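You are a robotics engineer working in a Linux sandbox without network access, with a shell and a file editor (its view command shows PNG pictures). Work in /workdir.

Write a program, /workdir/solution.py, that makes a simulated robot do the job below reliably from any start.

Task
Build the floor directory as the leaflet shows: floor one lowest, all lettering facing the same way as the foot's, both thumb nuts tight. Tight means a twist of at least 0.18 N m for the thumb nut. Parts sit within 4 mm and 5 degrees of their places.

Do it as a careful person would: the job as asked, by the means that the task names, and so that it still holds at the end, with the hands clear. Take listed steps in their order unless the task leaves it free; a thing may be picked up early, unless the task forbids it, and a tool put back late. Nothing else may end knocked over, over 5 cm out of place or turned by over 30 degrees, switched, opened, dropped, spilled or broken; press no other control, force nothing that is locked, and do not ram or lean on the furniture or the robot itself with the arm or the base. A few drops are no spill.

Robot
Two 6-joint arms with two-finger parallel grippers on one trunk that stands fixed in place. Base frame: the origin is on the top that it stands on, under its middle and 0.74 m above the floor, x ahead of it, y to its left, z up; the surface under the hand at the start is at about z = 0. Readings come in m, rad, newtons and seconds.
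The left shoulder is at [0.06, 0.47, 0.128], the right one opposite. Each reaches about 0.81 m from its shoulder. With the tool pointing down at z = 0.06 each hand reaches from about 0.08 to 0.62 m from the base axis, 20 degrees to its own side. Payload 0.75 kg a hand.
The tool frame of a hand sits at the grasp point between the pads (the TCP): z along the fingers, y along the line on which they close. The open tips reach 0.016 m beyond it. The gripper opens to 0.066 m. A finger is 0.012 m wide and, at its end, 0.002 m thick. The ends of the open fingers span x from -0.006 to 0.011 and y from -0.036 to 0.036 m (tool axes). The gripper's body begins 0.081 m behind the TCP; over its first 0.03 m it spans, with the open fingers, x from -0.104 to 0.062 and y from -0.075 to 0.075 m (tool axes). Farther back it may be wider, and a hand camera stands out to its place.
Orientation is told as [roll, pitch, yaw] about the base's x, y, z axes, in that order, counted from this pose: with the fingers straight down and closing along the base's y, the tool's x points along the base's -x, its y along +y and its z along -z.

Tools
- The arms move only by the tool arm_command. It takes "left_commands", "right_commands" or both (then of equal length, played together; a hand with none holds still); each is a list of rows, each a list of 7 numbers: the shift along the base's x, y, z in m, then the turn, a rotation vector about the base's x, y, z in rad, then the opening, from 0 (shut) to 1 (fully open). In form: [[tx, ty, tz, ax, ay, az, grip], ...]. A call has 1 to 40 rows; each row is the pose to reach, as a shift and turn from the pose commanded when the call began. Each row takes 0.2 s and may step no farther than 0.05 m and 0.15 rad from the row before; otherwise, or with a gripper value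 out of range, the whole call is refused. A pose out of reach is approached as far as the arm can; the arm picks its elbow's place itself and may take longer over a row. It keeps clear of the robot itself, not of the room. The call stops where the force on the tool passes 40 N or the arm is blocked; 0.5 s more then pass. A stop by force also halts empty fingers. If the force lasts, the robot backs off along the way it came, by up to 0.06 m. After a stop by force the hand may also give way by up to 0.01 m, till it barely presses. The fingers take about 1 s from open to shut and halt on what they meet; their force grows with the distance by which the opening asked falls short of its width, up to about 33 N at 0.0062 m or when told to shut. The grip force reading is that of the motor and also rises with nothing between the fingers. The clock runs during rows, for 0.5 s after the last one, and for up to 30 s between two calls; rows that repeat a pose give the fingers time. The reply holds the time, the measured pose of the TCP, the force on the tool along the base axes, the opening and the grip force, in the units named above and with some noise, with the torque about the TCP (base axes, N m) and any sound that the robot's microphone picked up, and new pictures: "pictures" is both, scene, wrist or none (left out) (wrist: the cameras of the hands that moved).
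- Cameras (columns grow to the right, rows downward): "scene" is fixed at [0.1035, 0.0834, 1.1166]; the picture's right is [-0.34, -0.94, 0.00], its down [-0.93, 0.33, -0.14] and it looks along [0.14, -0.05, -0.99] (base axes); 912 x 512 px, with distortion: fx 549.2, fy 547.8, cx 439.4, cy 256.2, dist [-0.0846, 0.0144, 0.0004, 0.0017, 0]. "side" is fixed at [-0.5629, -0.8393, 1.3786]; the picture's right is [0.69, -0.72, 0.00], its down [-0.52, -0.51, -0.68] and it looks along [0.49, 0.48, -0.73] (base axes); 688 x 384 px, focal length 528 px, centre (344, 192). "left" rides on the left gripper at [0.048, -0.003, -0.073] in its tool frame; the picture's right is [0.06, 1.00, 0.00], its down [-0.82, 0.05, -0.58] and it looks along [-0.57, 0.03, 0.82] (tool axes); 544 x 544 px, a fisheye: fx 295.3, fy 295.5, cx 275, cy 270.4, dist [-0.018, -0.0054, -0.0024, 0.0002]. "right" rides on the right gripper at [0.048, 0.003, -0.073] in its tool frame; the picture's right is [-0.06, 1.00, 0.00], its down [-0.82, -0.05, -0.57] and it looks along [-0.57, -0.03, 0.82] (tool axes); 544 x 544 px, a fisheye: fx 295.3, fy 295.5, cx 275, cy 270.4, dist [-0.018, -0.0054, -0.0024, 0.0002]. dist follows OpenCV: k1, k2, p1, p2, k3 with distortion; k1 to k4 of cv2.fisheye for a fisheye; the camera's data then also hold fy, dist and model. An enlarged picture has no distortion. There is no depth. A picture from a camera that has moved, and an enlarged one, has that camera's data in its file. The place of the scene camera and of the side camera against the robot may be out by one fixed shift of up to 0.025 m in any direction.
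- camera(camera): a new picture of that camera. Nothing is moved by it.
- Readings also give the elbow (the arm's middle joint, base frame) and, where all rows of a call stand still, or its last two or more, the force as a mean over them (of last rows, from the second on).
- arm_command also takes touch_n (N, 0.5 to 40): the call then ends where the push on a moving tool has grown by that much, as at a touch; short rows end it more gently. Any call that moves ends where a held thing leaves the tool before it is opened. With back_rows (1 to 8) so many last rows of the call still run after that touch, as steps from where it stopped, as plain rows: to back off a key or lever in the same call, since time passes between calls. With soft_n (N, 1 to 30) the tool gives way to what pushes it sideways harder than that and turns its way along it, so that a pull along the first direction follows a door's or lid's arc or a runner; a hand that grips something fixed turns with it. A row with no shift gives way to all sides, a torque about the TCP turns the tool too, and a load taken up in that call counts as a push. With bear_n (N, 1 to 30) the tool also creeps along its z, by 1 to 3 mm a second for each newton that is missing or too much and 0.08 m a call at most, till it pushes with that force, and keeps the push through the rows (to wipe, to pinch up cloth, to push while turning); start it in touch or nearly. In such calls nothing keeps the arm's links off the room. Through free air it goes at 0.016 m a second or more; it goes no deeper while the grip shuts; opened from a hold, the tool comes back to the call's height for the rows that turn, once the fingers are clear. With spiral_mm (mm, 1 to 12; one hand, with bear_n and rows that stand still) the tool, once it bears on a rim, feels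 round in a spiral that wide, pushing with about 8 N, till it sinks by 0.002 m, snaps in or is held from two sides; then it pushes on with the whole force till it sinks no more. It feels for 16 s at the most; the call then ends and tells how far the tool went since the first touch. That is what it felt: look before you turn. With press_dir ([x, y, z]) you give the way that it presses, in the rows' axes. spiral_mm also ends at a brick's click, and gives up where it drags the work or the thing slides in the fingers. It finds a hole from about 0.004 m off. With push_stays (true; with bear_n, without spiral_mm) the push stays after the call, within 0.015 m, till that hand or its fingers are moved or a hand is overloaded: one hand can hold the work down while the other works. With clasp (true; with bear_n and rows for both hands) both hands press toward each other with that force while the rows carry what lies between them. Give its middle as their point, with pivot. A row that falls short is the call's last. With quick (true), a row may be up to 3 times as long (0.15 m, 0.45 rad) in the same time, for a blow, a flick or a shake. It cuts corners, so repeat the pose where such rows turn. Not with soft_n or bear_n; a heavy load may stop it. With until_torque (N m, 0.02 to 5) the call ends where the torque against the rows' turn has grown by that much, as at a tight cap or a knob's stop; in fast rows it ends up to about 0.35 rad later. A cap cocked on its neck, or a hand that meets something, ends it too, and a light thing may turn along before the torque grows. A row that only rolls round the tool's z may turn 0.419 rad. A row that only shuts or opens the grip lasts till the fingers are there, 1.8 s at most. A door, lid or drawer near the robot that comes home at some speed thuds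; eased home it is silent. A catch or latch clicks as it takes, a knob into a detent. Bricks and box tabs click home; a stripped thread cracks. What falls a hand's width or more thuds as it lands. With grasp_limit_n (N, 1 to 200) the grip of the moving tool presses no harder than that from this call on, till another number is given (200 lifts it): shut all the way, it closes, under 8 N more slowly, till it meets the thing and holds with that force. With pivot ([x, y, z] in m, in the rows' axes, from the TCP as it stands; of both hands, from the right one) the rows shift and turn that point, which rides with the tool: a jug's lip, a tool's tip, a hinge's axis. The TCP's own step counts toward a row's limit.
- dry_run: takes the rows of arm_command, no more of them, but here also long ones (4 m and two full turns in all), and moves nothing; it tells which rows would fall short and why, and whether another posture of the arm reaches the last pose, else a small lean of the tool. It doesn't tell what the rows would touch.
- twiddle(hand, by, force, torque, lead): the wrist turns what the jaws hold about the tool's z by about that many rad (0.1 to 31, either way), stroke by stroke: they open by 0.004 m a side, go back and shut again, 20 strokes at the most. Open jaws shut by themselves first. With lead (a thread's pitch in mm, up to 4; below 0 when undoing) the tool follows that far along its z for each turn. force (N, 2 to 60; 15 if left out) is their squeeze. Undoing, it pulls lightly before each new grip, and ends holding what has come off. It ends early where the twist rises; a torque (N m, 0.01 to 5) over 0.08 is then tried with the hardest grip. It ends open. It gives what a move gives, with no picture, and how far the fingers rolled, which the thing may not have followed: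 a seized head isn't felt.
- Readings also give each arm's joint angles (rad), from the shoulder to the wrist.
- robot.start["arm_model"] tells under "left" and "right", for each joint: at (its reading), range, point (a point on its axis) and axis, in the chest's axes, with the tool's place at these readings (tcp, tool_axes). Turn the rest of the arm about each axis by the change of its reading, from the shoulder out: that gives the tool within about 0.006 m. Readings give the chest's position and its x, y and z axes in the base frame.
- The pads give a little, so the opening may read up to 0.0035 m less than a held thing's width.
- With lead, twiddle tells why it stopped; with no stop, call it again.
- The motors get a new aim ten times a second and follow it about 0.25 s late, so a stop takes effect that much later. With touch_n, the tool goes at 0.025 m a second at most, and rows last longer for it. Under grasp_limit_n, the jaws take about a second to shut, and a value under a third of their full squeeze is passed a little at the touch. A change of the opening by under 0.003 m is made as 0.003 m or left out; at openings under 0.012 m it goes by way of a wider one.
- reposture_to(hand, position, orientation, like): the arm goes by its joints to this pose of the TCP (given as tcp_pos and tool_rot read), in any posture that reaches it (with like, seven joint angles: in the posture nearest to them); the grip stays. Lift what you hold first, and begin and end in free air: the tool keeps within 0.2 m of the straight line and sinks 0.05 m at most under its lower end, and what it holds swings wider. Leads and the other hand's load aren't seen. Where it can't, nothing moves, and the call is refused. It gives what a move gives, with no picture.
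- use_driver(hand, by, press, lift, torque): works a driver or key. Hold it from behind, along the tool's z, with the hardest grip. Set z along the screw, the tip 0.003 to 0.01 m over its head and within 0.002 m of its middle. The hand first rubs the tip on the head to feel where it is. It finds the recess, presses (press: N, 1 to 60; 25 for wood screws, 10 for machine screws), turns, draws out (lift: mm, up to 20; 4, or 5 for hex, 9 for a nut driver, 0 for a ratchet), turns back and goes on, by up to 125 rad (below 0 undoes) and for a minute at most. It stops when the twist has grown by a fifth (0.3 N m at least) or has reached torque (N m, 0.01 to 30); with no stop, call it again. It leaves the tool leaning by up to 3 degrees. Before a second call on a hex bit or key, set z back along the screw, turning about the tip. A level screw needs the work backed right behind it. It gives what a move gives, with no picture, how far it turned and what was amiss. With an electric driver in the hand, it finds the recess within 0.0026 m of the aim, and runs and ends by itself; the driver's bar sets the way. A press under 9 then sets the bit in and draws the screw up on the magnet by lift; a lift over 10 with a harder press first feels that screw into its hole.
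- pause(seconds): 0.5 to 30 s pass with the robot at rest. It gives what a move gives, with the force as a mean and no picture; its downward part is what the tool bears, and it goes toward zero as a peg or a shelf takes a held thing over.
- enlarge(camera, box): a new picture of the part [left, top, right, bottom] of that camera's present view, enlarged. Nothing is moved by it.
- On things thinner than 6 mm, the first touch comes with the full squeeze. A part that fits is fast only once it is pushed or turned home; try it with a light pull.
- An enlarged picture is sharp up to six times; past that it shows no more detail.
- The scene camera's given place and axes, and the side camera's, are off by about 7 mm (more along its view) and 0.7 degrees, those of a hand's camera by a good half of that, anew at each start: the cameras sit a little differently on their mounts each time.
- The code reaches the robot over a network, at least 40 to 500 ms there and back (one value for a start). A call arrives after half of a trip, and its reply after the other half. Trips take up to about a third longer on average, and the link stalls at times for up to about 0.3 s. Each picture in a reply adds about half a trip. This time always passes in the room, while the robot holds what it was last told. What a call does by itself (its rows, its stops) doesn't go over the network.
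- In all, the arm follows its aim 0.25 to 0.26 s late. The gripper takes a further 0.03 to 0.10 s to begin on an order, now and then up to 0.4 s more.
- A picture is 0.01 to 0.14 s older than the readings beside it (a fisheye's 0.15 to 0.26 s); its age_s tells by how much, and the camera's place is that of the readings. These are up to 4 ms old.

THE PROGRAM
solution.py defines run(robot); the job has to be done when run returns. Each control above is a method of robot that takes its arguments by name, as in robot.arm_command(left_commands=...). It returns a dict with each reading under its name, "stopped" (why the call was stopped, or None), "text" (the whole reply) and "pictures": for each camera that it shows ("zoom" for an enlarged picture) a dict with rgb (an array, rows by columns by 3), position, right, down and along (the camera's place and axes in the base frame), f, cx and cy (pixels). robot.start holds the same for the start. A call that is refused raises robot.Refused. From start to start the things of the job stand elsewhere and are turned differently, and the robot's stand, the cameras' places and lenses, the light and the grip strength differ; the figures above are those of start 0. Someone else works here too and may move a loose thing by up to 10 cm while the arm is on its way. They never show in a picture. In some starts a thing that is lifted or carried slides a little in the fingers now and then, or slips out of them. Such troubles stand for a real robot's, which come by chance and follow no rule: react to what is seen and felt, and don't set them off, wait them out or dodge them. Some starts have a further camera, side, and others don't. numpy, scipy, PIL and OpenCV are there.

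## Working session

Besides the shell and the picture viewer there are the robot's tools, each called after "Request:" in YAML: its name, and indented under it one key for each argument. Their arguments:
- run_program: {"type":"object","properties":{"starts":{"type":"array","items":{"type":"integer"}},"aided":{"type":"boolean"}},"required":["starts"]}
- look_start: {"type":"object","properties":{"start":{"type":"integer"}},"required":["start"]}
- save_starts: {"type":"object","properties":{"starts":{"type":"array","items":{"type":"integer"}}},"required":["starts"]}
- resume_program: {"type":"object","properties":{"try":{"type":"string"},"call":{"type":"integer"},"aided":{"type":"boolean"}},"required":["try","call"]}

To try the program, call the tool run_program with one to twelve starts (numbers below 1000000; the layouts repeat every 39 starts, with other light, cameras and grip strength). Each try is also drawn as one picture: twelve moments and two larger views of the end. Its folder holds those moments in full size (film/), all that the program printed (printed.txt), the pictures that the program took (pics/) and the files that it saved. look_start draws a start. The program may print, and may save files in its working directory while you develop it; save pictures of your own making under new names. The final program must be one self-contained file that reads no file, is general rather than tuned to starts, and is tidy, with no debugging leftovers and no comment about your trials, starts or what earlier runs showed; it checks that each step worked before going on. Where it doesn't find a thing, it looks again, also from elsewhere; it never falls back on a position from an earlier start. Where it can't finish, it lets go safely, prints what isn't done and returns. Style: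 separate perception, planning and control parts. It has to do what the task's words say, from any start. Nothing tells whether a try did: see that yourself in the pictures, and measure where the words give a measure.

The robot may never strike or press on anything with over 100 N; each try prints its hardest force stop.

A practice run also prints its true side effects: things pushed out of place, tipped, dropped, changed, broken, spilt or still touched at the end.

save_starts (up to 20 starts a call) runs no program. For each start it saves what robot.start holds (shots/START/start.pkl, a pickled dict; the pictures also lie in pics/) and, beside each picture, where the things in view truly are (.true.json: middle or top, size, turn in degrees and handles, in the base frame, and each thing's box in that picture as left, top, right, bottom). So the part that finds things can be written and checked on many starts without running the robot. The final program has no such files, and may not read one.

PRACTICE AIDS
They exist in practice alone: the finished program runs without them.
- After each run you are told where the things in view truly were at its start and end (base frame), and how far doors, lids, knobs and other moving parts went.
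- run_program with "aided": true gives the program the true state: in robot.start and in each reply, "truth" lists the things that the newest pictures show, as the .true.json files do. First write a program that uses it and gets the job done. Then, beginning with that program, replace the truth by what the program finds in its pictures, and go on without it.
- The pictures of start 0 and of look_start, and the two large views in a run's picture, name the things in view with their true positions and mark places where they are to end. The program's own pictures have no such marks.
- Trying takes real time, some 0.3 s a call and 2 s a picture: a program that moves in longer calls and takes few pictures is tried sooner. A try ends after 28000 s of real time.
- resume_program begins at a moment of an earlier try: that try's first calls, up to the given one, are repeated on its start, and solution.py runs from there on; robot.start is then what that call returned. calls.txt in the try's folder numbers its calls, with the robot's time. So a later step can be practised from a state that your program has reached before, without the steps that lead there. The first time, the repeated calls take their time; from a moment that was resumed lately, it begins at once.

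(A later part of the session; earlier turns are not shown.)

```bash
cd /workdir && ls && wc -l src/* dev/hooks.py && cat build.sh b.sh && cat runs/012_start0/log.txt | tail -60
```

```text
__pycache__
b.sh
build.sh
dev
err.pkl
exp
layouts.pkl
mk.sh
mont.py
pics
runs
shots
solution.py
src
start0
v
   135 src/a_head.py
    56 src/b_arm.py
   243 src/c_fit.py
   157 src/d_parts.py
   129 src/e_search.py
   257 src/f_belief.py
   130 src/g_survey.py
   183 src/h_room.py
   237 src/i_grasp.py
   173 src/j_mate.py
   113 src/k_control.py
   138 src/l_crew.py
   150 src/m_fitter.py
    84 src/n_job.py
    88 dev/hooks.py
  2273 total
#!/bin/bash
# build.sh [extra files]: solution.py = src + extras
cat src/*.py "$@" > solution.py && python3 -m py_compile solution.py
#!/bin/bash
# b.sh 'python settings': development build with hooks
echo "$1" > /tmp/set.py; ./build.sh dev/hooks.py /tmp/set.py
  25   57.6   fit scene second nut  n= 14 m=1.00 |x|=0.4 [ 1.  -0.6 -0.3] [-0. -0.  0.]
  26   64.0  travel left [183.6 185.6 192.9] err [ 1.1 -1.3 -1.6]
  27   64.0   fit left  foot        n=464 m=0.95 |x|=1.9 [ 0.9  4.1 -0.2] [ 0.3 -0.   0.2]
  28   68.5  travel left [204.  385.6 188.3] err [ 0.7 -0.2 -0.2]
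  29   68.5   fit left  rack        n=1924 m=0.96 |x|=1.0 [-0.4 -0.1  0.4] [ 0.2 -0.2  0. ]
  30   72.1  travel right [ 329.6 -263.8  344.4] err [-2.1 -1.2 -0.4]
  31   72.1   fit right holder      n=453 m=0.92 |x|=1.3 [-1.1 -0.8  2.1] [-0.   0.  -0.2]
  31   72.1   fit right first post  n=338 m=0.58 |x|=0.6 [-0.2  0.5 -0.7] [-0.1 -0.1 -0.2]
  31   72.1   fit right first post  n=227 m=0.88 |x|=0.6 [ 0.5  0.2 -0.7] [-0.1  0.1 -0.2]
  31   72.1   fit right first post  n=235 m=0.82 |x|=0.6 [ 0.2 -0.5 -0.7] [ 0.1  0.1 -0.2]
  31   72.1   fit right first post  n=365 m=0.96 |x|=1.3 [-0.9 -0.2 -1.6] [ 0.1 -0.2 -0.2]
  31   72.1   fit right first post  n=364 m=0.96 |x|=1.2 [-1.  -0.2 -1.6] [ 0.1 -0.2 -0.3]
  31   72.1   fit right second post n=240 m=0.96 |x|=0.4 [ 0.1  0.4 -0.4] [-0.1  0.   0.1]
  31   72.1   fit right second post n=232 m=0.93 |x|=0.4 [ 0.4 -0.1 -0.3] [0.  0.1 0.1]
  31   72.1   fit right second post n=342 m=0.63 |x|=0.4 [-0.1 -0.4 -0.3] [ 0.1 -0.   0.1]
  31   72.1   fit right second post n=371 m=0.57 |x|=0.5 [-0.4  0.2 -0.4] [-0.  -0.1  0.1]
  31   72.1   fit right second post n=240 m=0.96 |x|=0.4 [ 0.1  0.4 -0.4] [-0.1  0.   0.1]
  31   72.1 CHECKPOINT after survey real 87
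  31   72.1 STEP first post
  31   72.1 CLOSE_ON right first post pad[  0.   0. 196.] z[0.0, 0.0, -1.0] x[1.0, -0.0, 0.0]
  32   76.3  travel right [ 380.9 -209.1  271.5] err [-2.6 -2.1  2.4]
  33   76.3   fit right holder      n=281 m=0.94 |x|=1.4 [-0.2 -0.5  1.4] [0.2 0.1 0.1]
  33   76.3   fit right first post  n= 98 m=0.95 |x|=0.8 [ 0.2 -0.3  0.3] [-0.1  0.1  0. ]
  35   79.3   fit right holder      n=385 m=0.94 |x|=1.1 [-0.1  0.2  1.2] [0.1 0.  0.1]
  35   79.3   fit right first post  n=159 m=0.91 |x|=0.6 [0.3 0.2 0.5] [ 0.1  0.  -0.1]
  38   85.3  held pad[  1.2   0.  195.1] z[0.0, 0.0, -1.0] x[1.0, 0.0, 0.0] gap 19.6
  40   87.6   fit right first post  n=219 m=0.90 |x|=0.5 [ 1.8 -0.5 -0.7] [-0.2 -0.6  0.2]
  40   87.6 BROUGHT ('right', (1, array([-1,  1,  0])))
  40   87.6 CHECKPOINT brought real 107
  41   93.2  travel right [ 293.  -126.4  256.5] err [-0.   1.3  0.4]
  42   96.8  travel left [273.1  34.2 160.2] err [0.5 1.2 1.4]
  43   96.8   fit right foot        n=210 m=0.96 |x|=0.9 [ 1.5 -0.2 -1.1] [-0.  -0.2 -0.2]
  43   96.8   fit right first post  n=218 m=0.89 |x|=0.5 [-1.3  0.5  0.6] [0.1 0.5 0.1]
  44   96.8   fit left  foot        n=487 m=0.99 |x|=1.7 [ 1.4  1.6 -0.2] [0.  0.1 0.1]
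  44   96.8   fit left  first post  n=212 m=0.97 |x|=1.0 [-1.8 -0.1  0.2] [-0.1  0.2 -0. ]
  44   96.8  measured [108.7   2.   60.8] [ -19.3   20.2 -177.8] sd [0.8 0.4 0.6 3.2 5.3 6.3] pad[  0.8  -0.  194.9] z[0.0, 0.0, -1.0] x[1.0, -0.0, 0.0]
  45  100.1  hover True [-0.7 -0.7 -0.4] F [ 6.5 11.   4.1]
  46  100.1   fit right foot        n=216 m=0.96 |x|=0.6 [ 0.4 -0.  -0.1] [ 0.1 -0.  -0.1]
  46  100.1   fit right first post  n=217 m=0.87 |x|=0.4 [ 0.3  0.  -0.1] [ 0.  -0.1  0.1]
  47  100.1   fit left  foot        n=449 m=0.98 |x|=1.4 [ 0.1 -0.1  0.3] [-0.1  0.3  0.1]
  47  100.1   fit left  first post  n=286 m=0.97 |x|=1.0 [-1.1 -0.2 -0.5] [ 0.   0.  -0.1]
  47  100.1  measured [104.7   2.   45.2] [ 20.3 -19.8 177.3] sd [0.6 0.3 0.4 2.5 4.3 4.5] pad[  0.8  -0.1 195. ] z[0.0, -0.0, -1.0] x[1.0, -0.0, 0.0]
  48  103.7  slide [ 0.6 -1.6  0.6] [-0.3 -0.1  0.1] F [5.2 9.4 4.5]
  49  105.8  slide [0.2 3.1 3.6] [ 0.2  0.2 -0. ] F [7.1 9.3 4.1]
  50  111.3  slide [-4.8  5.  16.9] [ 1.6  1.7 -0.3] F [-7.  -9.4  7.9]
  51  113.2  slide [ 1.4  0.6 -2.2] [ 0.1 -0.2  0. ] F [-10.7 -14.6 -11.9]
  51  113.2 Traceback (most recent call last):
  File "solution.py", line 2270, in run
    try: JOB.work()
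         ~~~~~~~~^^
  File "solution.py", line 2180, in work
    step()
    ~~~~^^
  File "solution.py", line 2152, in post
    fitter = fit_post(self.crew, self.world.thing(name), self.sockets)
  File "solution.py", line 2020, in fit_post
    raise Trouble("the post did not go into its socket")
<run_path>.Trouble: the post did not go into its socket

  51  113.2 END real 140
```

```bash
cd /workdir && cat src/a_head.py src/b_arm.py src/d_parts.py
```

```text
"""Builds the floor directory: two posts, seven slats, the top rail, two thumb nuts, the welcome plate.

The arms' readings are off by millimetres and degrees, so every grasp and every mating is aimed by
fitting the parts' edges in the pictures, relative to the fingers that the same pictures show.

Parts of this file: geometry, perception, planning, control, and the job itself.
"""
import collections
import contextlib
import functools
import itertools

import cv2
import numpy as np
from scipy.optimize import linear_sum_assignment
from scipy.spatial import ConvexHull
from scipy.spatial.transform import Rotation

# ======================================================================================================
# Geometry
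# ======================================================================================================

DEG = np.pi / 180
MM = 0.001
HANDS = ("left", "right")
EX, EY, EZ = np.eye(3)
DOWN = np.diag([-1.0, 1.0, -1.0])
BOX_CORNERS = np.array(list(itertools.product((-1, 1), repeat=3)))


def turn(vector):
    """Rotation matrix of a rotation vector."""
    x, y, z = vector
    angle = (x * x + y * y + z * z) ** 0.5
    if angle < 1e-12:
        return np.eye(3)
    k = np.array([[0, -z, y], [z, 0, -x], [-y, x, 0]]) / angle
    return np.eye(3) + np.sin(angle) * k + (1 - np.cos(angle)) * (k @ k)


def turn_vector(matrix):
    return Rotation.from_matrix(matrix[:3, :3]).as_rotvec()


def rot_x(angle):
    return turn((angle, 0, 0))


def rot_y(angle):
    return turn((0, angle, 0))


def rot_z(angle):
    return turn((0, 0, angle))


def frame(rotation=None, origin=(0, 0, 0)):
    pose = np.eye(4)
    if rotation is not None:
        pose[:3, :3] = rotation
    pose[:3, 3] = origin
    return pose


def shift(x=0.0, y=0.0, z=0.0):
    return frame(None, (x, y, z))


def flat_pose(x, y, yaw, z=0.0):
    return frame(rot_z(yaw), (x, y, z))


def inverse(pose):
    back = pose[:3, :3].T
    return frame(back, -back @ pose[:3, 3])


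def apply(pose, points):
    return np.asarray(points, float) @ pose[:3, :3].T + pose[:3, 3]


def small_move(six, about=(0, 0, 0)):
    """A shift (first three numbers) and a turn (last three) about a point."""
    rotation = turn(six[3:])
    return frame(rotation, six[:3] + np.asarray(about) - rotation @ about)


def adjoint(pose):
    """Takes a small move in this frame to the same move in the outer frame, about that frame's origin."""
    rotation = pose[:3, :3]
    return np.block([[rotation, np.cross(pose[:3, 3], rotation.T).T], [np.zeros((3, 3)), rotation]])


def difference(goal, pose):
    """Shift and turn, in base axes, that take pose to goal."""
    return np.r_[goal[:3, 3] - pose[:3, 3], turn_vector(goal[:3, :3] @ pose[:3, :3].T)]


def displaced(pose, six):
    return frame(turn(six[3:]) @ pose[:3, :3], pose[:3, 3] + six[:3])


def between(start, goal, share):
    return displaced(start, share * difference(goal, start))


def raised(pose, height):
    return shift(z=height) @ pose


def spread(shift_mm, turn_degrees):
    """Six standard deviations, in m and rad; each argument is one number or three."""
    return np.r_[np.ones(3) * shift_mm * MM, np.ones(3) * turn_degrees * DEG]


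def norm(vector):
    return float(np.linalg.norm(vector))


def unit(vector):
    return np.asarray(vector, float) / norm(vector)


def wrap(angle):
    return (angle + np.pi) % (2 * np.pi) - np.pi


def yaw_of(pose):
    return float(np.arctan2(pose[1, 0], pose[0, 0]))


def lean_of(pose):
    return float(np.arccos(np.clip(pose[2, 2], -1, 1)))


SHOULDER = {"left": np.array([0.06, 0.47, 0.1279]), "right": np.array([0.06, -0.47, 0.1279])}
JOINT_SIGN = {"left": np.array([-1, 1, 1, -1, 1, -1]), "right": np.ones(6)}
JOINT_LOW = np.array([-3.054, -1.815, 0.035, -3.054, -1.832, -3.054])
JOINT_HIGH = np.array([3.054, 1.221, 3.106, 3.054, 2.199, 3.054])
UPPER_ARM, FOREARM, HAND_LENGTH = np.array([0.06, 0.0, 0.3]), 0.3, 0.1997


def arm_chain(hand, q):
    """The tool's pose at these six joint angles, a point on each joint's axis, and the axes."""
    swing = rot_z(q[0])
    elbow = SHOULDER[hand] + swing @ rot_y(q[1]) @ UPPER_ARM
    forearm = swing @ rot_y(q[1] + q[2]) @ rot_z(q[3])
    wrist = elbow + FOREARM * forearm[:, 2]
    tool = forearm @ rot_y(q[4]) @ rot_z(q[5])
    points = np.array([SHOULDER[hand], SHOULDER[hand], elbow, wrist, wrist, wrist])
    axes = np.array([EZ, swing[:, 1], swing[:, 1], forearm[:, 2], forearm[:, 1], tool[:, 2]])
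    return frame(tool, wrist + HAND_LENGTH * tool[:, 2]), points, axes


def tool_at(hand, q):
    return arm_chain(hand, q)[0]


def jacobian(hand, q):
    tool, points, axes = arm_chain(hand, q)
    return np.hstack([np.cross(axes, tool[:3, 3] - points), axes]).T


def joints_for(hand, tool, near=None):
    """Joint angles, elbow up, for a pose of the tool; None beyond the arm's length."""
    wrist = tool[:3, 3] - HAND_LENGTH * tool[:3, 2] - SHOULDER[hand]
    span, upper, bend = norm(wrist), norm(UPPER_ARM), np.arctan2(UPPER_ARM[0], UPPER_ARM[2])
    if not 0.05 < span < upper + FOREARM:
        return None
    swing = np.arctan2(wrist[1], wrist[0])
    lift = np.arctan2(norm(wrist[:2]), wrist[2]) - bend
    lift -= np.arccos((upper ** 2 + span ** 2 - FOREARM ** 2) / (2 * upper * span))
    elbow = np.pi + bend - np.arccos((upper ** 2 + FOREARM ** 2 - span ** 2) / (2 * upper * FOREARM))
    rest = (rot_z(swing) @ rot_y(lift + elbow)).T @ tool[:3, :3]
    twist, pitch = np.arctan2(rest[1, 2], rest[0, 2]), np.arccos(np.clip(rest[2, 2], -1, 1))
    roll = np.arctan2(rest[2, 1], -rest[2, 0])
    plain = np.array([swing, lift, elbow, twist, pitch, roll])
    flipped = np.array([swing, lift, elbow, wrap(twist + np.pi), -pitch, wrap(roll + np.pi)])
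    if near is None or np.abs(plain - near).sum() <= np.abs(flipped - near).sum():
        return plain
    return flipped


def camera_mount(hand):
    """The hand camera's pose in the tool's frame, as built."""
    side = 1 if hand == "left" else -1
    axes = np.array([[0.0597 * side, 0.9982, 0], [-0.8165, 0.0488 * side, -0.5753], [-0.5743, 0.0343 * side, 0.8179]])
    u, _, v = np.linalg.svd(axes.T)
    return frame(u @ v, (0.0478, -0.0029 * side, -0.0729))


# ======================================================================================================
# Perception: the shapes of the parts and of the hand
# ======================================================================================================
# Each part's frame lies under its middle, x along its length, z up; lettering faces its -y.
# A post's x points out of its groove.

SOCKET_X, SOCKET_HALF, SOCKET_FLOOR, FOOT_TOP = 0.108, 0.0104, 0.008, 0.036
POST_LENGTH, STUD_TIP, POST_HALF, GROOVE_HALF = 0.211, 0.2334, 0.010, 0.0037
HOLDER_X, HOLDER_FLOOR, HOLDER_TOP = 0.035, 0.006, 0.030
SLAT_HALF, SLAT_HEIGHT, THICKNESS = 0.104, 0.026, 0.006
PLATE_HALF, PLATE_HEIGHT = 0.075, 0.045
RAIL_THICKNESS, RAIL_HEIGHT = 0.010, 0.020
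NUT_RADIUS, NUT_HEIGHT, THREAD_PITCH = 0.0133, 0.018, 0.001
RACK_FLOOR, RACK_SLOTS = 0.006, np.arange(8) * 0.03 - 0.105
CARD_HALF, CARD_DEPTH, CARD_RIDGE = 0.21, 0.0965, np.array([0, 0.0375, 0.265])
POST_TOP = SOCKET_FLOOR + POST_LENGTH
FLOOR_COLOURS = ("red", "orange", "yellow", "green", "blue", "purple", "grey")


def foot_shape():
    shape = Shape().box(-0.14, 0.14, -0.0547, 0.0547, 0, SOCKET_FLOOR)
    shape.box(-0.13, 0.13, -0.02, 0.02, SOCKET_FLOOR, FOOT_TOP)
    for x in (-SOCKET_X, SOCKET_X):
        shape.rectangle(x - SOCKET_HALF, x + SOCKET_HALF, -SOCKET_HALF, SOCKET_HALF, FOOT_TOP)
    return shape.block(-0.14, 0.14, -0.055, 0.055, 0, SOCKET_FLOOR).block(-0.13, 0.13, -0.02, 0.02, 0, FOOT_TOP)


def post_shape():
    h, groove, back = POST_HALF, GROOVE_HALF, POST_HALF - 0.007
    corners = [(-h, -h), (h, -h), (h, -groove), (back, -groove), (back, groove), (h, groove), (h, h), (-h, h)]
    shape = Shape().outline(corners, POST_LENGTH).outline(corners, 0)
    for x, y in corners:
        shape.line((x, y, 0), (x, y, POST_LENGTH))
    shape.solid(-h, back, -h, h, 0, POST_LENGTH)
    shape.solid(-h, h, groove, h, 0, POST_LENGTH).solid(-h, h, -h, -groove, 0, POST_LENGTH)
    shape.block(-h, h, -h, h, 0, POST_LENGTH).block(-0.003, 0.003, -0.003, 0.003, POST_LENGTH, STUD_TIP)
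    return shape.rod(0.003, POST_LENGTH, STUD_TIP - 0.001).ring(0, 0, STUD_TIP, 0.002)


def board_shape(half, height):
    shape = Shape().box(-half + 0.0002, half - 0.0002, -0.00285, 0.00285, 0.0001, height - 0.0001)
    return shape.block(-half, half, -THICKNESS / 2, THICKNESS / 2, 0, height)


def rail_shape():
    shape = Shape().box(-0.126, 0.126, -0.0129, 0.0129, 0, RAIL_THICKNESS)
    shape.box(-0.0798, 0.0798, -0.0076, 0.0076, RAIL_THICKNESS, RAIL_HEIGHT)
    shape.rectangle(-0.0762, 0.0762, -0.004, 0.004, RAIL_HEIGHT).block(-0.126, 0.126, -0.013, 0.013, 0, RAIL_HEIGHT)
    return shape.ring(-SOCKET_X, 0, RAIL_THICKNESS, 0.004).ring(SOCKET_X, 0, RAIL_THICKNESS, 0.004)


def nut_shape():
    shape = Shape().rod(NUT_RADIUS, 0.006, NUT_HEIGHT).rod(0.0073, 0, 0.006)
    shape.ring(0, 0, NUT_HEIGHT, NUT_RADIUS).ring(0, 0, 0.006, NUT_RADIUS)
    shape.block(-0.0125, 0.0125, -0.0125, 0.0125, 0, NUT_HEIGHT)
    return shape.ring(0, 0, 0, 0.0073).ring(0, 0, NUT_HEIGHT, 0.0031)


def rack_shape():
    shape = Shape().box(-0.085, 0.085, -0.125, 0.125, 0, RACK_FLOOR)
    walls = np.r_[-0.125, np.c_[RACK_SLOTS - 0.004, RACK_SLOTS + 0.004].ravel(), 0.125].reshape(-1, 2)
    for x, (y0, y1) in itertools.product((-0.062, 0.062), walls):
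        shape.box(x - 0.007, x + 0.007, y0, y1, RACK_FLOOR, 0.014, bottom=False)
    return shape.block(-0.085, 0.085, -0.125, 0.125, 0, 0.014)


def full_rack_shape():
    """The rack before it is known which board stands where."""
    shape = Shape().box(-0.085, 0.085, -0.125, 0.125, 0, RACK_FLOOR).block(-0.104, 0.104, -0.125, 0.125, 0, 0.051)
    for y in RACK_SLOTS[1:-1]:
        shape.add(board_shape(SLAT_HALF, SLAT_HEIGHT), shift(0, y, RACK_FLOOR))
    return shape


def holder_shape(full=False):
    """The posts' holder; if full, with posts whose grooves are not yet known."""
    shape = Shape().box(-0.07, 0.07, -0.035, 0.035, 0, HOLDER_TOP).block(-0.07, 0.07, -0.035, 0.035, 0, HOLDER_TOP)
    for x in (-HOLDER_X, HOLDER_X) if full else ():
        sides = x - POST_HALF, x + POST_HALF, -POST_HALF, POST_HALF, HOLDER_TOP
        shape.box(*sides, HOLDER_FLOOR + POST_LENGTH).block(*sides, HOLDER_FLOOR + STUD_TIP)
    return shape


def leaflet_shape():
    """A tent card; its blocks allow for its place being known only roughly."""
    half, front, ridge, back = CARD_HALF, np.array([0, -CARD_DEPTH, 0]), CARD_RIDGE, np.array([0, CARD_DEPTH, 0])
    shape = Shape().line(front - half * EX, front + half * EX, ridge + half * EX, ridge - half * EX, front - half * EX)
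    shape.solids.append(hull([point + side * half * EX for point in (front, ridge, back) for side in (-1, 1)]))
    for foot in (front, back):
        slope = frame(rot_x(np.arctan2(foot[1] - ridge[1], ridge[2])), foot)
        shape.block(-half - 0.008, half + 0.008, -0.006, 0.006, 0, norm(ridge - foot) + 0.005, slope)
    return shape


def hull(points):
    planes = np.unique(ConvexHull(points).equations.round(7), axis=0)
    return planes[:, :3], -planes[:, 3]


FOOT, POST, RAIL, NUT = foot_shape(), post_shape(), rail_shape(), nut_shape()
SLAT, PLATE = board_shape(SLAT_HALF, SLAT_HEIGHT), board_shape(PLATE_HALF, PLATE_HEIGHT)
RACK, FULL_RACK, HOLDER, FULL_HOLDER = rack_shape(), full_rack_shape(), holder_shape(), holder_shape(full=True)
LEAFLET = leaflet_shape()

OPENING = 0.066
TIP = np.array([0.0038, 0.0, 0.0158])


@functools.lru_cache(maxsize=64)
def finger_shape(gap):
    """Both fingers in the tool's frame, at this opening."""
    shape = Shape()
    for side in (-1, 1):
        def at(x, z, out=0.0):
            return x * MM, side * (gap / 2 + (out - 0.44 + 0.1015 * (16.65 - z)) * MM), z * MM

        shape.line(at(18.4, -34.4), at(8.8, 15.8), at(-1.1, 15.8), at(-23.7, -46.4))
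        shape.line(at(10.0, -39.4), at(2.5, -1.7), at(-15.9, -52.4))
        shape.line(at(8.8, 15.8, 1.2), at(17.2, -27.4, 16.7))
        shape.solids.append(hull([at(8.8, 15.8), at(-1.1, 15.8), at(8.8, 15.8, 1.4), at(-1.1, 15.8, 1.4),
                                  at(19, -37), at(-26, -52), at(19, -37, 20), at(-26, -52, 20)]))
        shape.solids.append(hull([at(x, z, out) for out in (0, 21) for x, z in
                                  ((19, -37), (25, -45), (26, -55), (18, -60), (18, -80), (-18, -80), (-26, -54))]))
    return shape.solid(-0.02, 0.02, -0.075, 0.075, -0.11, -0.0765)


# Balls (x, y, z, radius) that enclose the hand, in the tool's frame; a finger's y counts from its inner face.
FINGER_BALLS = MM * np.array([(4, 1, 11, 5.5), (3.5, 3, 2, 8), (2, 7, -12, 12), (0, 11, -30, 17), (-2, 15, -52, 23)])
HAND_BALLS = MM * np.array(
    [(0, y, -94, 23) for y in (-55, -28, 0, 28, 55)] + [(0, 0, -125, 34), (0, 0, -160, 34), (0, 0, -200, 42)]
    + [(-50, 0, -115, 26), (-88, -8, -113, 28), (-88, 8, -113, 28), (48, 0, -80, 17), (40, 0, -100, 22)])
FINGERS = 2 * len(FINGER_BALLS)


def hand_balls(gap):
    finger = FINGER_BALLS + (0, gap / 2, 0, 0)
    return np.vstack([finger, finger * (1, -1, 1, 1), HAND_BALLS])


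def moved_balls(pose, balls):
    return np.c_[apply(pose, balls[:, :3]), balls[:, 3]]


def link_balls(points):
    """Balls round the forearm (six) and the upper arm (five), from the points on the joints' axes."""
    shoulder, elbow, wrist = points[1:4]
    fore, upper = np.linspace(0.87, 0.12, 6)[:, None], np.linspace(1, 0, 5)[:, None]
    return np.c_[np.vstack([elbow + fore * (wrist - elbow), shoulder + upper * (elbow - shoulder)]),
                 MM * np.array([36, 30, 34, 36, 44, 52, 58, 56, 48, 48, 66])]


def balls_hide(balls, eye, points):
    rays, towards = points - eye, balls[:, :3] - eye
    share = np.clip(towards @ rays.T / (rays ** 2).sum(1), 0, 1)
    return (np.linalg.norm(towards[:, None] - share[..., None] * rays, axis=-1) < balls[:, 3:]).any(0)
```

```bash
cd /workdir && cat src/c_fit.py src/f_belief.py
```

```text
# ======================================================================================================
# Perception: pictures and the fitting of edges
# ======================================================================================================

class View:
    """One picture with its lens. Points are given in the camera's frame: right, down, along."""

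    def __init__(self, picture):
        self.rgb = np.asarray(picture["rgb"])
        self.size = np.array(self.rgb.shape[1::-1])
        self.focal = np.array([picture["f"], picture.get("fy", picture["f"])])
        self.centre = np.array([picture["cx"], picture["cy"]])
        self.dist = picture.get("dist")
        self.fisheye = picture.get("model") == "fisheye"
        u, _, v = np.linalg.svd(np.array([picture[k] for k in ("right", "down", "along")]).T)
        self.given = frame(u @ v, picture["position"])
        self.tone = cv2.GaussianBlur(np.sqrt(self.rgb.astype(np.float32) / 255 + 0.01), (0, 0), 0.7)
        self.logs = cv2.GaussianBlur(np.log(self.rgb.astype(np.float32) + 8), (0, 0), 0.7)

    def project(self, points):
        x, y, z = points[..., 0], points[..., 1], points[..., 2]
        if self.fisheye:
            radius = np.hypot(x, y) + 1e-12
            angle = np.arctan2(radius, z)
            a2, k = angle * angle, self.dist
            scale = angle * (1 + a2 * (k[0] + a2 * (k[1] + a2 * (k[2] + a2 * k[3])))) / radius
            x, y = x * scale, y * scale
        else:
            z = np.maximum(z, 1e-4)
            x, y = x / z, y / z
            if self.dist is not None:
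                k1, k2, p1, p2, k3 = self.dist
                r2 = np.minimum(x * x + y * y, 2.0)
                scale = 1 + r2 * (k1 + r2 * (k2 + r2 * k3))
                x, y = (x * scale + 2 * p1 * x * y + p2 * (r2 + 2 * x * x),
                        y * scale + p1 * (r2 + 2 * y * y) + 2 * p2 * x * y)
        return np.stack([x, y], -1) * self.focal + self.centre - 0.5

    def shows(self, points, margin=3):
        pixels = self.project(points)
        inside = ((pixels > margin) & (pixels < self.size - 1 - margin)).all(-1) & (points[..., 2] > 0.005)
        if self.fisheye:
            inside &= np.linalg.norm(pixels - self.centre, axis=-1) < 1.01 * self.focal[0]
        return inside

    def sample(self, image, pixels):
        pixels = pixels.astype(np.float32)
        grid = pixels.reshape(len(pixels), -1, 2)
        values = cv2.remap(image, grid[..., 0], grid[..., 1], cv2.INTER_LINEAR, borderMode=cv2.BORDER_REPLICATE)
        return values.reshape(pixels.shape[:-1] + image.shape[2:])

    def colours(self, points):
        return self.sample(self.logs, self.project(points))

    def edges_across(self, pixels, normals, reach, count=6):
        """The clearest edges on a search line through each pixel: their offsets and strengths (0 to 1)."""
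        steps = np.arange(-reach - 2, reach + 3)
        tangents = normals[:, ::-1] * (1, -1)
        line = pixels[:, None] + steps[None, :, None] * normals[:, None]
        strips = np.array([self.sample(self.tone, line + t * tangents[:, None]) for t in (-3, -1.5, 0, 1.5, 3)])
        profile = strips.mean(0)
        slope = np.linalg.norm(profile[:, 2:] - profile[:, :-2], axis=-1)
        skew = np.linalg.norm(strips[-1] - strips[0], axis=-1)[:, 2:-2] / 3
        before, here, after = slope[:, :-2], slope[:, 1:-1], slope[:, 2:]
        clear = np.maximum(here - 1.5 * skew - 0.006, 0) * ((here > before) & (here >= after))
        fine = 0.5 * (before - after) / np.minimum(before - 2 * here + after, -1e-9)
        best = np.argsort(-clear, axis=1)[:, :count]
        offsets = np.take_along_axis(steps[2:-2] + np.clip(fine, -0.5, 0.5), best, 1)
        strength = np.take_along_axis(clear, best, 1)
        top = strength[:, :1] + 1e-9
        return offsets, strength / (strength + 0.012) * (0.6 + 0.4 * strength / top)


class Shape:
    """A rigid thing in its own frame: edges to look for, convex solids that hide what is behind them,
    and blocks (pose and half sizes) that the arms keep clear of."""

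    def __init__(self):
        self.lines, self.rods, self.solids, self.blocks = [], [], [], []

    def line(self, *corners, step=0.000499):
        for a, b in zip(corners, corners[1:]):
            a, b = np.array(a, float), np.array(b, float)
            count = max(2, int(norm(b - a) / step))
            along = (np.arange(count)[:, None] + 0.5) / count
            self.lines.append((a + along * (b - a), np.tile(unit(b - a), (count, 1))))
        return self

    def outline(self, corners, z):
        return self.line(*[(x, y, z) for x, y in list(corners) + [corners[0]]])

    def rectangle(self, x0, x1, y0, y1, z):
        return self.outline([(x0, y0), (x1, y0), (x1, y1), (x0, y1)], z)

    def ring(self, x, y, z, radius):
        angle = np.linspace(0, 2 * np.pi, 120, endpoint=False)
        cos, sin = np.cos(angle), np.sin(angle)
        self.lines.append((np.c_[x + radius * cos, y + radius * sin, z + 0 * cos], np.c_[-sin, cos, 0 * cos]))
        return self

    def solid(self, x0, x1, y0, y1, z0, z1):
        self.solids.append((np.vstack([np.eye(3), -np.eye(3)]), np.array([x1, y1, z1, -x0, -y0, -z0])))
        return self

    def block(self, x0, x1, y0, y1, z0, z1, pose=np.eye(4)):
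        low, high = np.array([x0, y0, z0]), np.array([x1, y1, z1])
        self.blocks.append((pose @ shift(*(low + high) / 2), (high - low) / 2))
        return self

    def box(self, x0, x1, y0, y1, z0, z1, bottom=True):
        self.rectangle(x0, x1, y0, y1, z1)
        if bottom:
            self.rectangle(x0, x1, y0, y1, z0)
        for x, y in itertools.product((x0, x1), (y0, y1)):
            self.line((x, y, z0), (x, y, z1))
        return self.solid(x0, x1, y0, y1, z0, z1)

    def rod(self, radius, z0, z1):
        """An upright cylinder round the z axis; the lines of its outline depend on the viewpoint."""
        self.rods.append((np.eye(4), radius, z0, z1))
        angle = np.arange(16) * np.pi / 8
        sides = np.vstack([np.c_[np.cos(angle), np.sin(angle), 0 * angle], EZ, -EZ])
        self.solids.append((sides, np.r_[np.full(16, 0.98 * radius), z1, -z0]))
        return self

    def add(self, other, pose):
        rotation, origin = pose[:3, :3], pose[:3, 3]
        self.lines += [(apply(pose, points), directions @ rotation.T) for points, directions in other.lines]
        self.rods += [(pose @ rod[0], *rod[1:]) for rod in other.rods]
        self.solids += [(normals @ rotation.T, limits + normals @ rotation.T @ origin) for normals, limits in other.solids]
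        return self

    def edges_from(self, eye):
        """Points on the edges, their directions and the number of their line, for an eye in this frame."""
        lines = list(self.lines)
        for pose, radius, z0, z1 in self.rods:
            x, y, _ = apply(inverse(pose), eye)
            if np.hypot(x, y) > 1.2 * radius:
                for angle in np.arctan2(y, x) + np.array([-1, 1]) * np.arccos(radius / np.hypot(x, y)):
                    ends = [(radius * np.cos(angle), radius * np.sin(angle), z) for z in (z0, z1)]
                    lines += Shape().line(*apply(pose, ends)).lines
        numbers = np.concatenate([np.full(len(points), k) for k, (points, _) in enumerate(lines)])
        return np.vstack([p for p, _ in lines]), np.vstack([d for _, d in lines]), numbers

    def hides(self, eye, points, grow=-0.00005):
        """Which of the points lie behind or inside this shape, seen from the eye (all in this frame)."""
        hidden = np.zeros(len(points), bool)
        rays = points - eye
        for normals, limits in self.solids:
            room = limits + grow - normals @ eye
            rate = rays @ normals.T
            at = room / np.where(np.abs(rate) < 1e-12, 1e-12, rate)
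            enter = np.where(rate < -1e-12, at, 0).max(1)
            leave = np.where(rate >= -1e-12, at, 1).min(1)
            hidden |= np.maximum(enter, 0) < np.minimum(leave, 1)
        return hidden


class Fit:
    """Lays a shape's edges on a picture's edges. The shape is expected at the pose guess (camera frame),
    give or take a small move with the covariance doubt; hidden(points) tells what lies behind other things.
    Results: pose, x and cov (the move, in units of the doubt), count (edge points in view), match (the
    share of them that was found) and score."""

    NOISE = 2.0

    def __init__(self, view, shape, guess, doubt, hidden=None, starts=30, spacing=5):
        self.view, self.shape, self.guess, self.hidden, self.spacing = view, shape, guess, hidden, spacing
        self.root, self.x, self.cov = np.linalg.cholesky(doubt), np.zeros(6), np.eye(6)
        for reach, tries in ((None, starts), (9, min(starts, 8)), (4, 1)):
            if not self._measure(reach):
                self.count, self.match, self.score = 0, 0.0, 0.0
                break
            self._settle(tries)
        self.pose = self.place(self.x)

    def place(self, x):
        return self.guess @ small_move(self.root @ x)

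    @staticmethod
    def outline(view, shape, pose, hidden, spacing):
        """Evenly spaced points on the edges that should be seen, with their pixels and normals."""
        eye = inverse(pose)[:3, 3]
        points, directions, numbers = shape.edges_from(eye)
        seen = apply(pose, points)
        keep = view.shows(seen)
        points, directions, numbers, seen = points[keep], directions[keep], numbers[keep], seen[keep]
        pixels = view.project(seen)
        if len(points):
            step = np.r_[0, np.linalg.norm(np.diff(pixels, axis=0), axis=1) * (np.diff(numbers) == 0)]
            keep = np.diff(np.floor(np.cumsum(step) / spacing), prepend=0) > 0
            keep[keep] = ~shape.hides(eye, points[keep])
            if hidden and keep.any():
                keep[keep] = ~hidden(seen[keep])
            points, directions, pixels = points[keep], directions[keep], pixels[keep]
        along = view.project(apply(pose, points + 1e-4 * directions)) - pixels
        along /= np.linalg.norm(along, axis=1, keepdims=True) + 1e-12
        return points, pixels, along[:, ::-1] * (1, -1)

    def _measure(self, reach):
        """Linearise the edges' motion about x and collect the picture's edges near them."""
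        points, pixels, normals = self.outline(self.view, self.shape, self.place(self.x), self.hidden, self.spacing)
        self.count = len(points)
        if self.count < 6:
            return False
        moved = np.array([self.view.project(apply(self.place(self.x + 0.01 * e), points)) for e in np.eye(6)])
        self.slope = ((moved - pixels) * normals).sum(-1).T / 0.01
        self.reach = reach or int(np.clip(3 * np.percentile(np.linalg.norm(self.slope, axis=1), 80), 6, 80))
        self.offset, self.strength = self.view.edges_across(pixels, normals, self.reach)
        return True

    def _support(self, moves, blur):
        """For trial moves of x: each point's best edge, as its support (0 to 1) and its offset."""
        gap = self.offset[None] - (moves @ self.slope.T)[..., None]
        support = self.strength[None] * np.exp(-0.5 * np.minimum((gap / blur) ** 2, 60))
        best = support.argmax(-1)
        return support.max(-1), self.offset[np.arange(self.count)[None], best]

    def _settle(self, tries):
        """Climb from several starts, with ever less blur, and keep the best summit."""
        moves = np.zeros((1, 6))
        if tries > 1:
            typical = np.sqrt((self.slope ** 2).sum(1).mean())
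            pool = np.random.default_rng(0).normal(size=(16 * tries, 6)) * min(1.2, self.reach / (2.5 * typical))
            every = slice(None, None, 1 + self.count // 200)
            gap = self.offset[None, every] - (pool @ self.slope[every].T)[..., None]
            rough = (self.strength[None, every] / (1 + (gap / (self.reach / 8)) ** 2)).max(-1).sum(1)
            moves = np.vstack([moves, pool[np.argsort(-rough)[:tries]]])
        for stage, blur in enumerate(np.geomspace(max(self.reach / 5, 1.5), 1.0, 12 if tries > 1 else 6)):
            support, target = self._support(moves, blur)
            if stage in (4, 8) and len(moves) > 4:
                keep = np.argsort(-support.sum(1))[:max(4, len(moves) // 3)]
                moves, support, target = moves[keep], support[keep], target[keep]
            trust = support / max(self.NOISE, blur) ** 2
            normal = (self.slope.T[None] * trust[:, None]) @ self.slope + np.eye(6)
            moves = np.linalg.solve(normal, ((trust * target) @ self.slope - self.x)[..., None])[..., 0]
        support, _ = self._support(moves, 1.2)
        scores = support.sum(1) - ((self.x + moves) ** 2).sum(1)
        best = int(scores.argmax())
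        self.x, self.cov, self.score = self.x + moves[best], np.linalg.inv(normal[best]), float(scores[best])
        self.match = float((support[best] > 0.2).mean())


# ======================================================================================================
# Perception: what is believed about arms, cameras and things
# ======================================================================================================

class Belief:
    """One covariance over the errors of all poses; every fitted picture corrects all that it bears on."""

    def __init__(self):
        self.cov, self.members = np.zeros((0, 0)), []

    def enrol(self, member):
        self.members.append(member)
        self.cov = np.pad(self.cov, (0, 6))
        return slice(len(self.cov) - 6, len(self.cov))

    def fade(self, slot, keep, doubt):
        """Keep a share of what is known about six errors and fill up with fresh doubt."""
        self.cov[slot] *= keep
        self.cov[:, slot] *= keep
        self.cov[slot, slot] += (1 - keep ** 2) * np.diag(doubt ** 2)

    def relation(self, body, other):
        """How the errors move a body against another one, as a small move in the body's frame."""
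        return adjoint(inverse(body.pose)) @ (body.slope() - other.slope())

    def learn(self, fit, slope, noise):
        back = np.linalg.inv(fit.root)
        slope, noise, sharpness = back @ slope, back @ noise @ back.T, np.linalg.inv(fit.cov)
        news = sharpness - np.eye(6)
        gain = self.cov @ slope.T @ np.linalg.inv(np.eye(6) + news @ (slope @ self.cov @ slope.T + noise))
        change = gain @ sharpness @ fit.x
        self.cov = self.cov - gain @ news @ slope @ self.cov
        self.cov = (self.cov + self.cov.T) / 2
        for number, member in enumerate(self.members):
            member.absorb(change[6 * number:6 * number + 6])


class Limb:
    """An arm's joints: the motors' readings and their constant offsets."""

    def __init__(self, belief, hand):
        self.belief, self.hand, self.parent = belief, hand, None
        self.slot, self.read, self.offset, self.gap = belief.enrol(self), None, np.zeros(6), OPENING
        belief.fade(self.slot, 0, np.array([0.8, 0.9, 0.9, 2.3, 1.8, 1.8]) * DEG)

    @property
    def joints(self):
        return self.read + self.offset

    @property
    def pose(self):
        return tool_at(self.hand, self.joints)

    def slope(self):
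        _, points, axes = arm_chain(self.hand, self.joints)
        slope = np.zeros((6, len(self.belief.cov)))
        slope[:, self.slot] = np.hstack([np.cross(points, axes), axes]).T
        return slope

    def absorb(self, change):
        self.offset = self.offset + change


class Body:
    """A thing, a camera or a tool. It sits on a parent, or on the table if that is None."""

    def __init__(self, belief, name, shape, parent, local, doubt):
        self.belief, self.name, self.shape, self.slot = belief, name, shape, belief.enrol(self)
        self.attach(parent, local, doubt)

    def attach(self, parent, local, doubt, pivot=np.eye(4)):
        """The doubt is about small moves of the frame pivot, which is given in the body's frame."""
        self.parent, self.local, self.pivot = parent, local, pivot
        self.belief.fade(self.slot, 0, doubt)

    def loosen(self, doubt):
        self.belief.cov[self.slot, self.slot] += np.diag(doubt ** 2)

    @property
    def pose(self):
        return self.parent.pose @ self.local if self.parent else self.local

    def rides_on(self, other):
        return self is other or isinstance(self.parent, Body) and self.parent.rides_on(other)

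    def slope(self):
        slope = self.parent.slope() if self.parent else np.zeros((6, len(self.belief.cov)))
        slope[:, self.slot] += adjoint(self.pose @ self.pivot)
        return slope

    def absorb(self, change):
        self.local = self.local @ self.pivot @ small_move(change) @ inverse(self.pivot)


class World:
    """The believed state of the workplace."""

    SWAY = spread(0.7, 0.15)

    def __init__(self, start):
        self.belief, self.things = Belief(), []
        self.limbs = {hand: Limb(self.belief, hand) for hand in HANDS}
        self.tools, self.cameras = {}, {}
        for hand, limb in self.limbs.items():
            self.tools[hand] = Body(self.belief, hand + " tool", None, limb, np.eye(4), self.SWAY)
        for name, picture in start["pictures"].items():
            if name in HANDS:
                place = self.tools[name], camera_mount(name), spread((2.5, 2.5, 5), 0.3)
            else:
                place = None, View(picture).given, spread((13, 13, 16), 0.5)
            self.cameras[name] = Body(self.belief, name, None, *place)
        self.note(start)

    def note(self, reply):
        for hand, limb in self.limbs.items():
            if hand + "_tcp_pos" in reply:
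                motors = np.delete(reply[hand + "_joint angles"], 2) * JOINT_SIGN[hand]
                self.note_tool(hand, read_pose(reply, hand), motors)
                limb.gap = reply[hand + "_finger_gap"]

    def note_tool(self, hand, pose, near):
        """A new reading of a tool's pose. What is known of its sway fades as the arm moves."""
        limb, tool = self.limbs[hand], self.tools[hand]
        read = joints_for(hand, pose, near)
        read = near if read is None or np.abs(read - near).max() > 0.2 else read
        keep = 0.0 if limb.read is None else 0.98 * np.exp(-norm(read - limb.read))
        limb.read, tool.local = read, between(np.eye(4), tool.local, keep)
        self.belief.fade(tool.slot, keep, self.SWAY)

    @contextlib.contextmanager
    def supposing(self, hand, joints):
        """The world as it would be with an arm at other joint angles."""
        limb = self.limbs[hand]
        read, limb.read = limb.read, joints - limb.offset
        yield
        limb.read = read

    def add(self, name, shape, parent, local, doubt):
        self.things.append(Body(self.belief, name, shape, parent, local, doubt))
        return self.things[-1]

    def thing(self, name):
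        return next((thing for thing in self.things if thing.name == name), None)

    def load(self, hand):
        return next((thing for thing in self.things if thing.parent is self.tools[hand]), None)

    def loaded_shape(self, body):
        """A body's shape together with all that sits on it."""
        shape, back = Shape(), inverse(body.pose)
        for thing in self.things:
            if thing.rides_on(body):
                shape.add(thing.shape, back @ thing.pose)
        return shape

    def arm_balls(self, hand, joints=None, gap=None):
        limb = self.limbs[hand]
        tool, points, _ = arm_chain(hand, limb.joints if joints is None else joints)
        return np.vstack([moved_balls(tool, hand_balls(limb.gap if gap is None else gap)), link_balls(points)])

    def screen(self, camera, skip):
        """A test of which points, in a camera's frame, lie behind the arms or behind things not in skip."""
        pose = self.cameras[camera].pose
        shapes = [(thing.shape, thing.pose, -0.0002) for thing in self.things if thing not in skip]
        shapes += [(finger_shape(round(self.limbs[h].gap, 3)), self.tools[h].pose, 0.0008) for h in HANDS]
        balls = np.vstack([self.arm_balls(h)[FINGERS + len(HAND_BALLS) * (h == camera):] for h in HANDS])
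        shapes = [(shape, inverse(where) @ pose, grow) for shape, where, grow in shapes]

        def hidden(points):
            behind = balls_hide(balls, pose[:3, 3], apply(pose, points))
            for shape, back, grow in shapes:
                behind |= shape.hides(back[:3, 3], apply(back, points), grow)
            return behind

        return hidden


def read_pose(reply, hand):
    roll, pitch, yaw = reply[hand + "_tool_rot"]
    return frame(rot_z(yaw) @ rot_y(pitch) @ rot_x(roll) @ DOWN, reply[hand + "_tcp_pos"])


class Eyes:
    """Takes pictures and corrects the world's belief by them."""

    def __init__(self, robot, world):
        self.robot, self.world, self.belief = robot, world, world.belief
        self.whole = {name: View(picture) for name, picture in robot.start["pictures"].items()}

    def picture(self, camera, points=None):
        """A new picture; enlarged round the given points, where that pays."""
        box = None if points is None else self._box(camera, points)
        if box is None:
            view = View(self.robot.camera(camera=camera)["pictures"][camera])
        else:
            view = View(self.robot.enlarge(camera=camera, box=box)["pictures"]["zoom"])
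        view.camera = camera
        if camera in HANDS:
            self.world.note_tool(camera, view.given @ inverse(camera_mount(camera)), self.world.limbs[camera].read)
        return view

    def _box(self, camera, points):
        whole = self.whole[camera]
        pixels = whole.project(apply(inverse(self.world.cameras[camera].pose), points))
        pixels = np.clip(pixels, 0, whole.size)
        share = max(((np.ptp(pixels, axis=0) + 30) / whole.size).max(), 0.2)
        if share > 0.6:
            return None
        half = share * whole.size / 2
        middle = np.clip((pixels.min(0) + pixels.max(0)) / 2, half, whole.size - half)
        return [int(side) for side in np.r_[middle - half, middle + half]]

    def shown(self, camera, points, skip=()):
        """Which points of the base frame a camera should see."""
        seen = apply(inverse(self.world.cameras[camera].pose), points)
        return self.whole[camera].shows(seen, 10) & ~self.world.screen(camera, skip)(seen)

    def noise(self, seen):
        """Covariance of what a fit gets wrong however well it matches, for a pose in the camera's frame."""
        ray = np.r_[inverse(seen)[:3, 3], 0, 0, 0]
        return np.diag(spread(0.15, 0.08) ** 2) + 0.002 ** 2 * np.outer(ray, ray)

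    def fit(self, view, body, loaded=False, doubt=None, guess=np.eye(4)):
        """Fit a body, alone or with what sits on it, without learning from it."""
        camera = self.world.cameras[view.camera]
        seen = inverse(camera.pose) @ body.pose @ guess
        slope = self.belief.relation(body, camera)
        doubt = 1.5 * slope @ self.belief.cov @ slope.T + 4 * self.noise(seen) if doubt is None else np.diag(doubt ** 2)
        skip = [thing for thing in self.world.things if thing is body or loaded and thing.rides_on(body)]
        shape = self.world.loaded_shape(body) if loaded else body.shape
        return Fit(view, shape, seen, doubt, self.world.screen(view.camera, skip))

    def sight(self, view, body, loaded=False, doubt=None, least=0.5):
        """Fit a body and learn from it. True if it was found, False if not, None if too little is in view."""
        fit = self.fit(view, body, loaded, doubt)
        if fit.count < 14:
            return None
        if fit.match < least:
            return False
        self.learn(view, body, fit)
        return True

    def learn(self, view, body, fit):
        noise = self.noise(fit.pose) + np.diag((0.03 * fit.root @ fit.x) ** 2)
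        self.belief.learn(fit, self.belief.relation(body, self.world.cameras[view.camera]), noise)

    def sight_fingers(self, view):
        """Finds where a hand's camera sits against its own fingers."""
        tool, camera = self.world.tools[view.camera], self.world.cameras[view.camera]
        slope, seen = self.belief.relation(tool, camera), inverse(camera.local)
        doubt = 1.5 * slope @ self.belief.cov @ slope.T + self.noise(seen)
        fit = Fit(view, finger_shape(round(self.world.limbs[view.camera].gap, 4)), seen, doubt, spacing=4)
        if fit.match > 0.7:
            self.learn(view, tool, fit)
        return fit.match > 0.7
```

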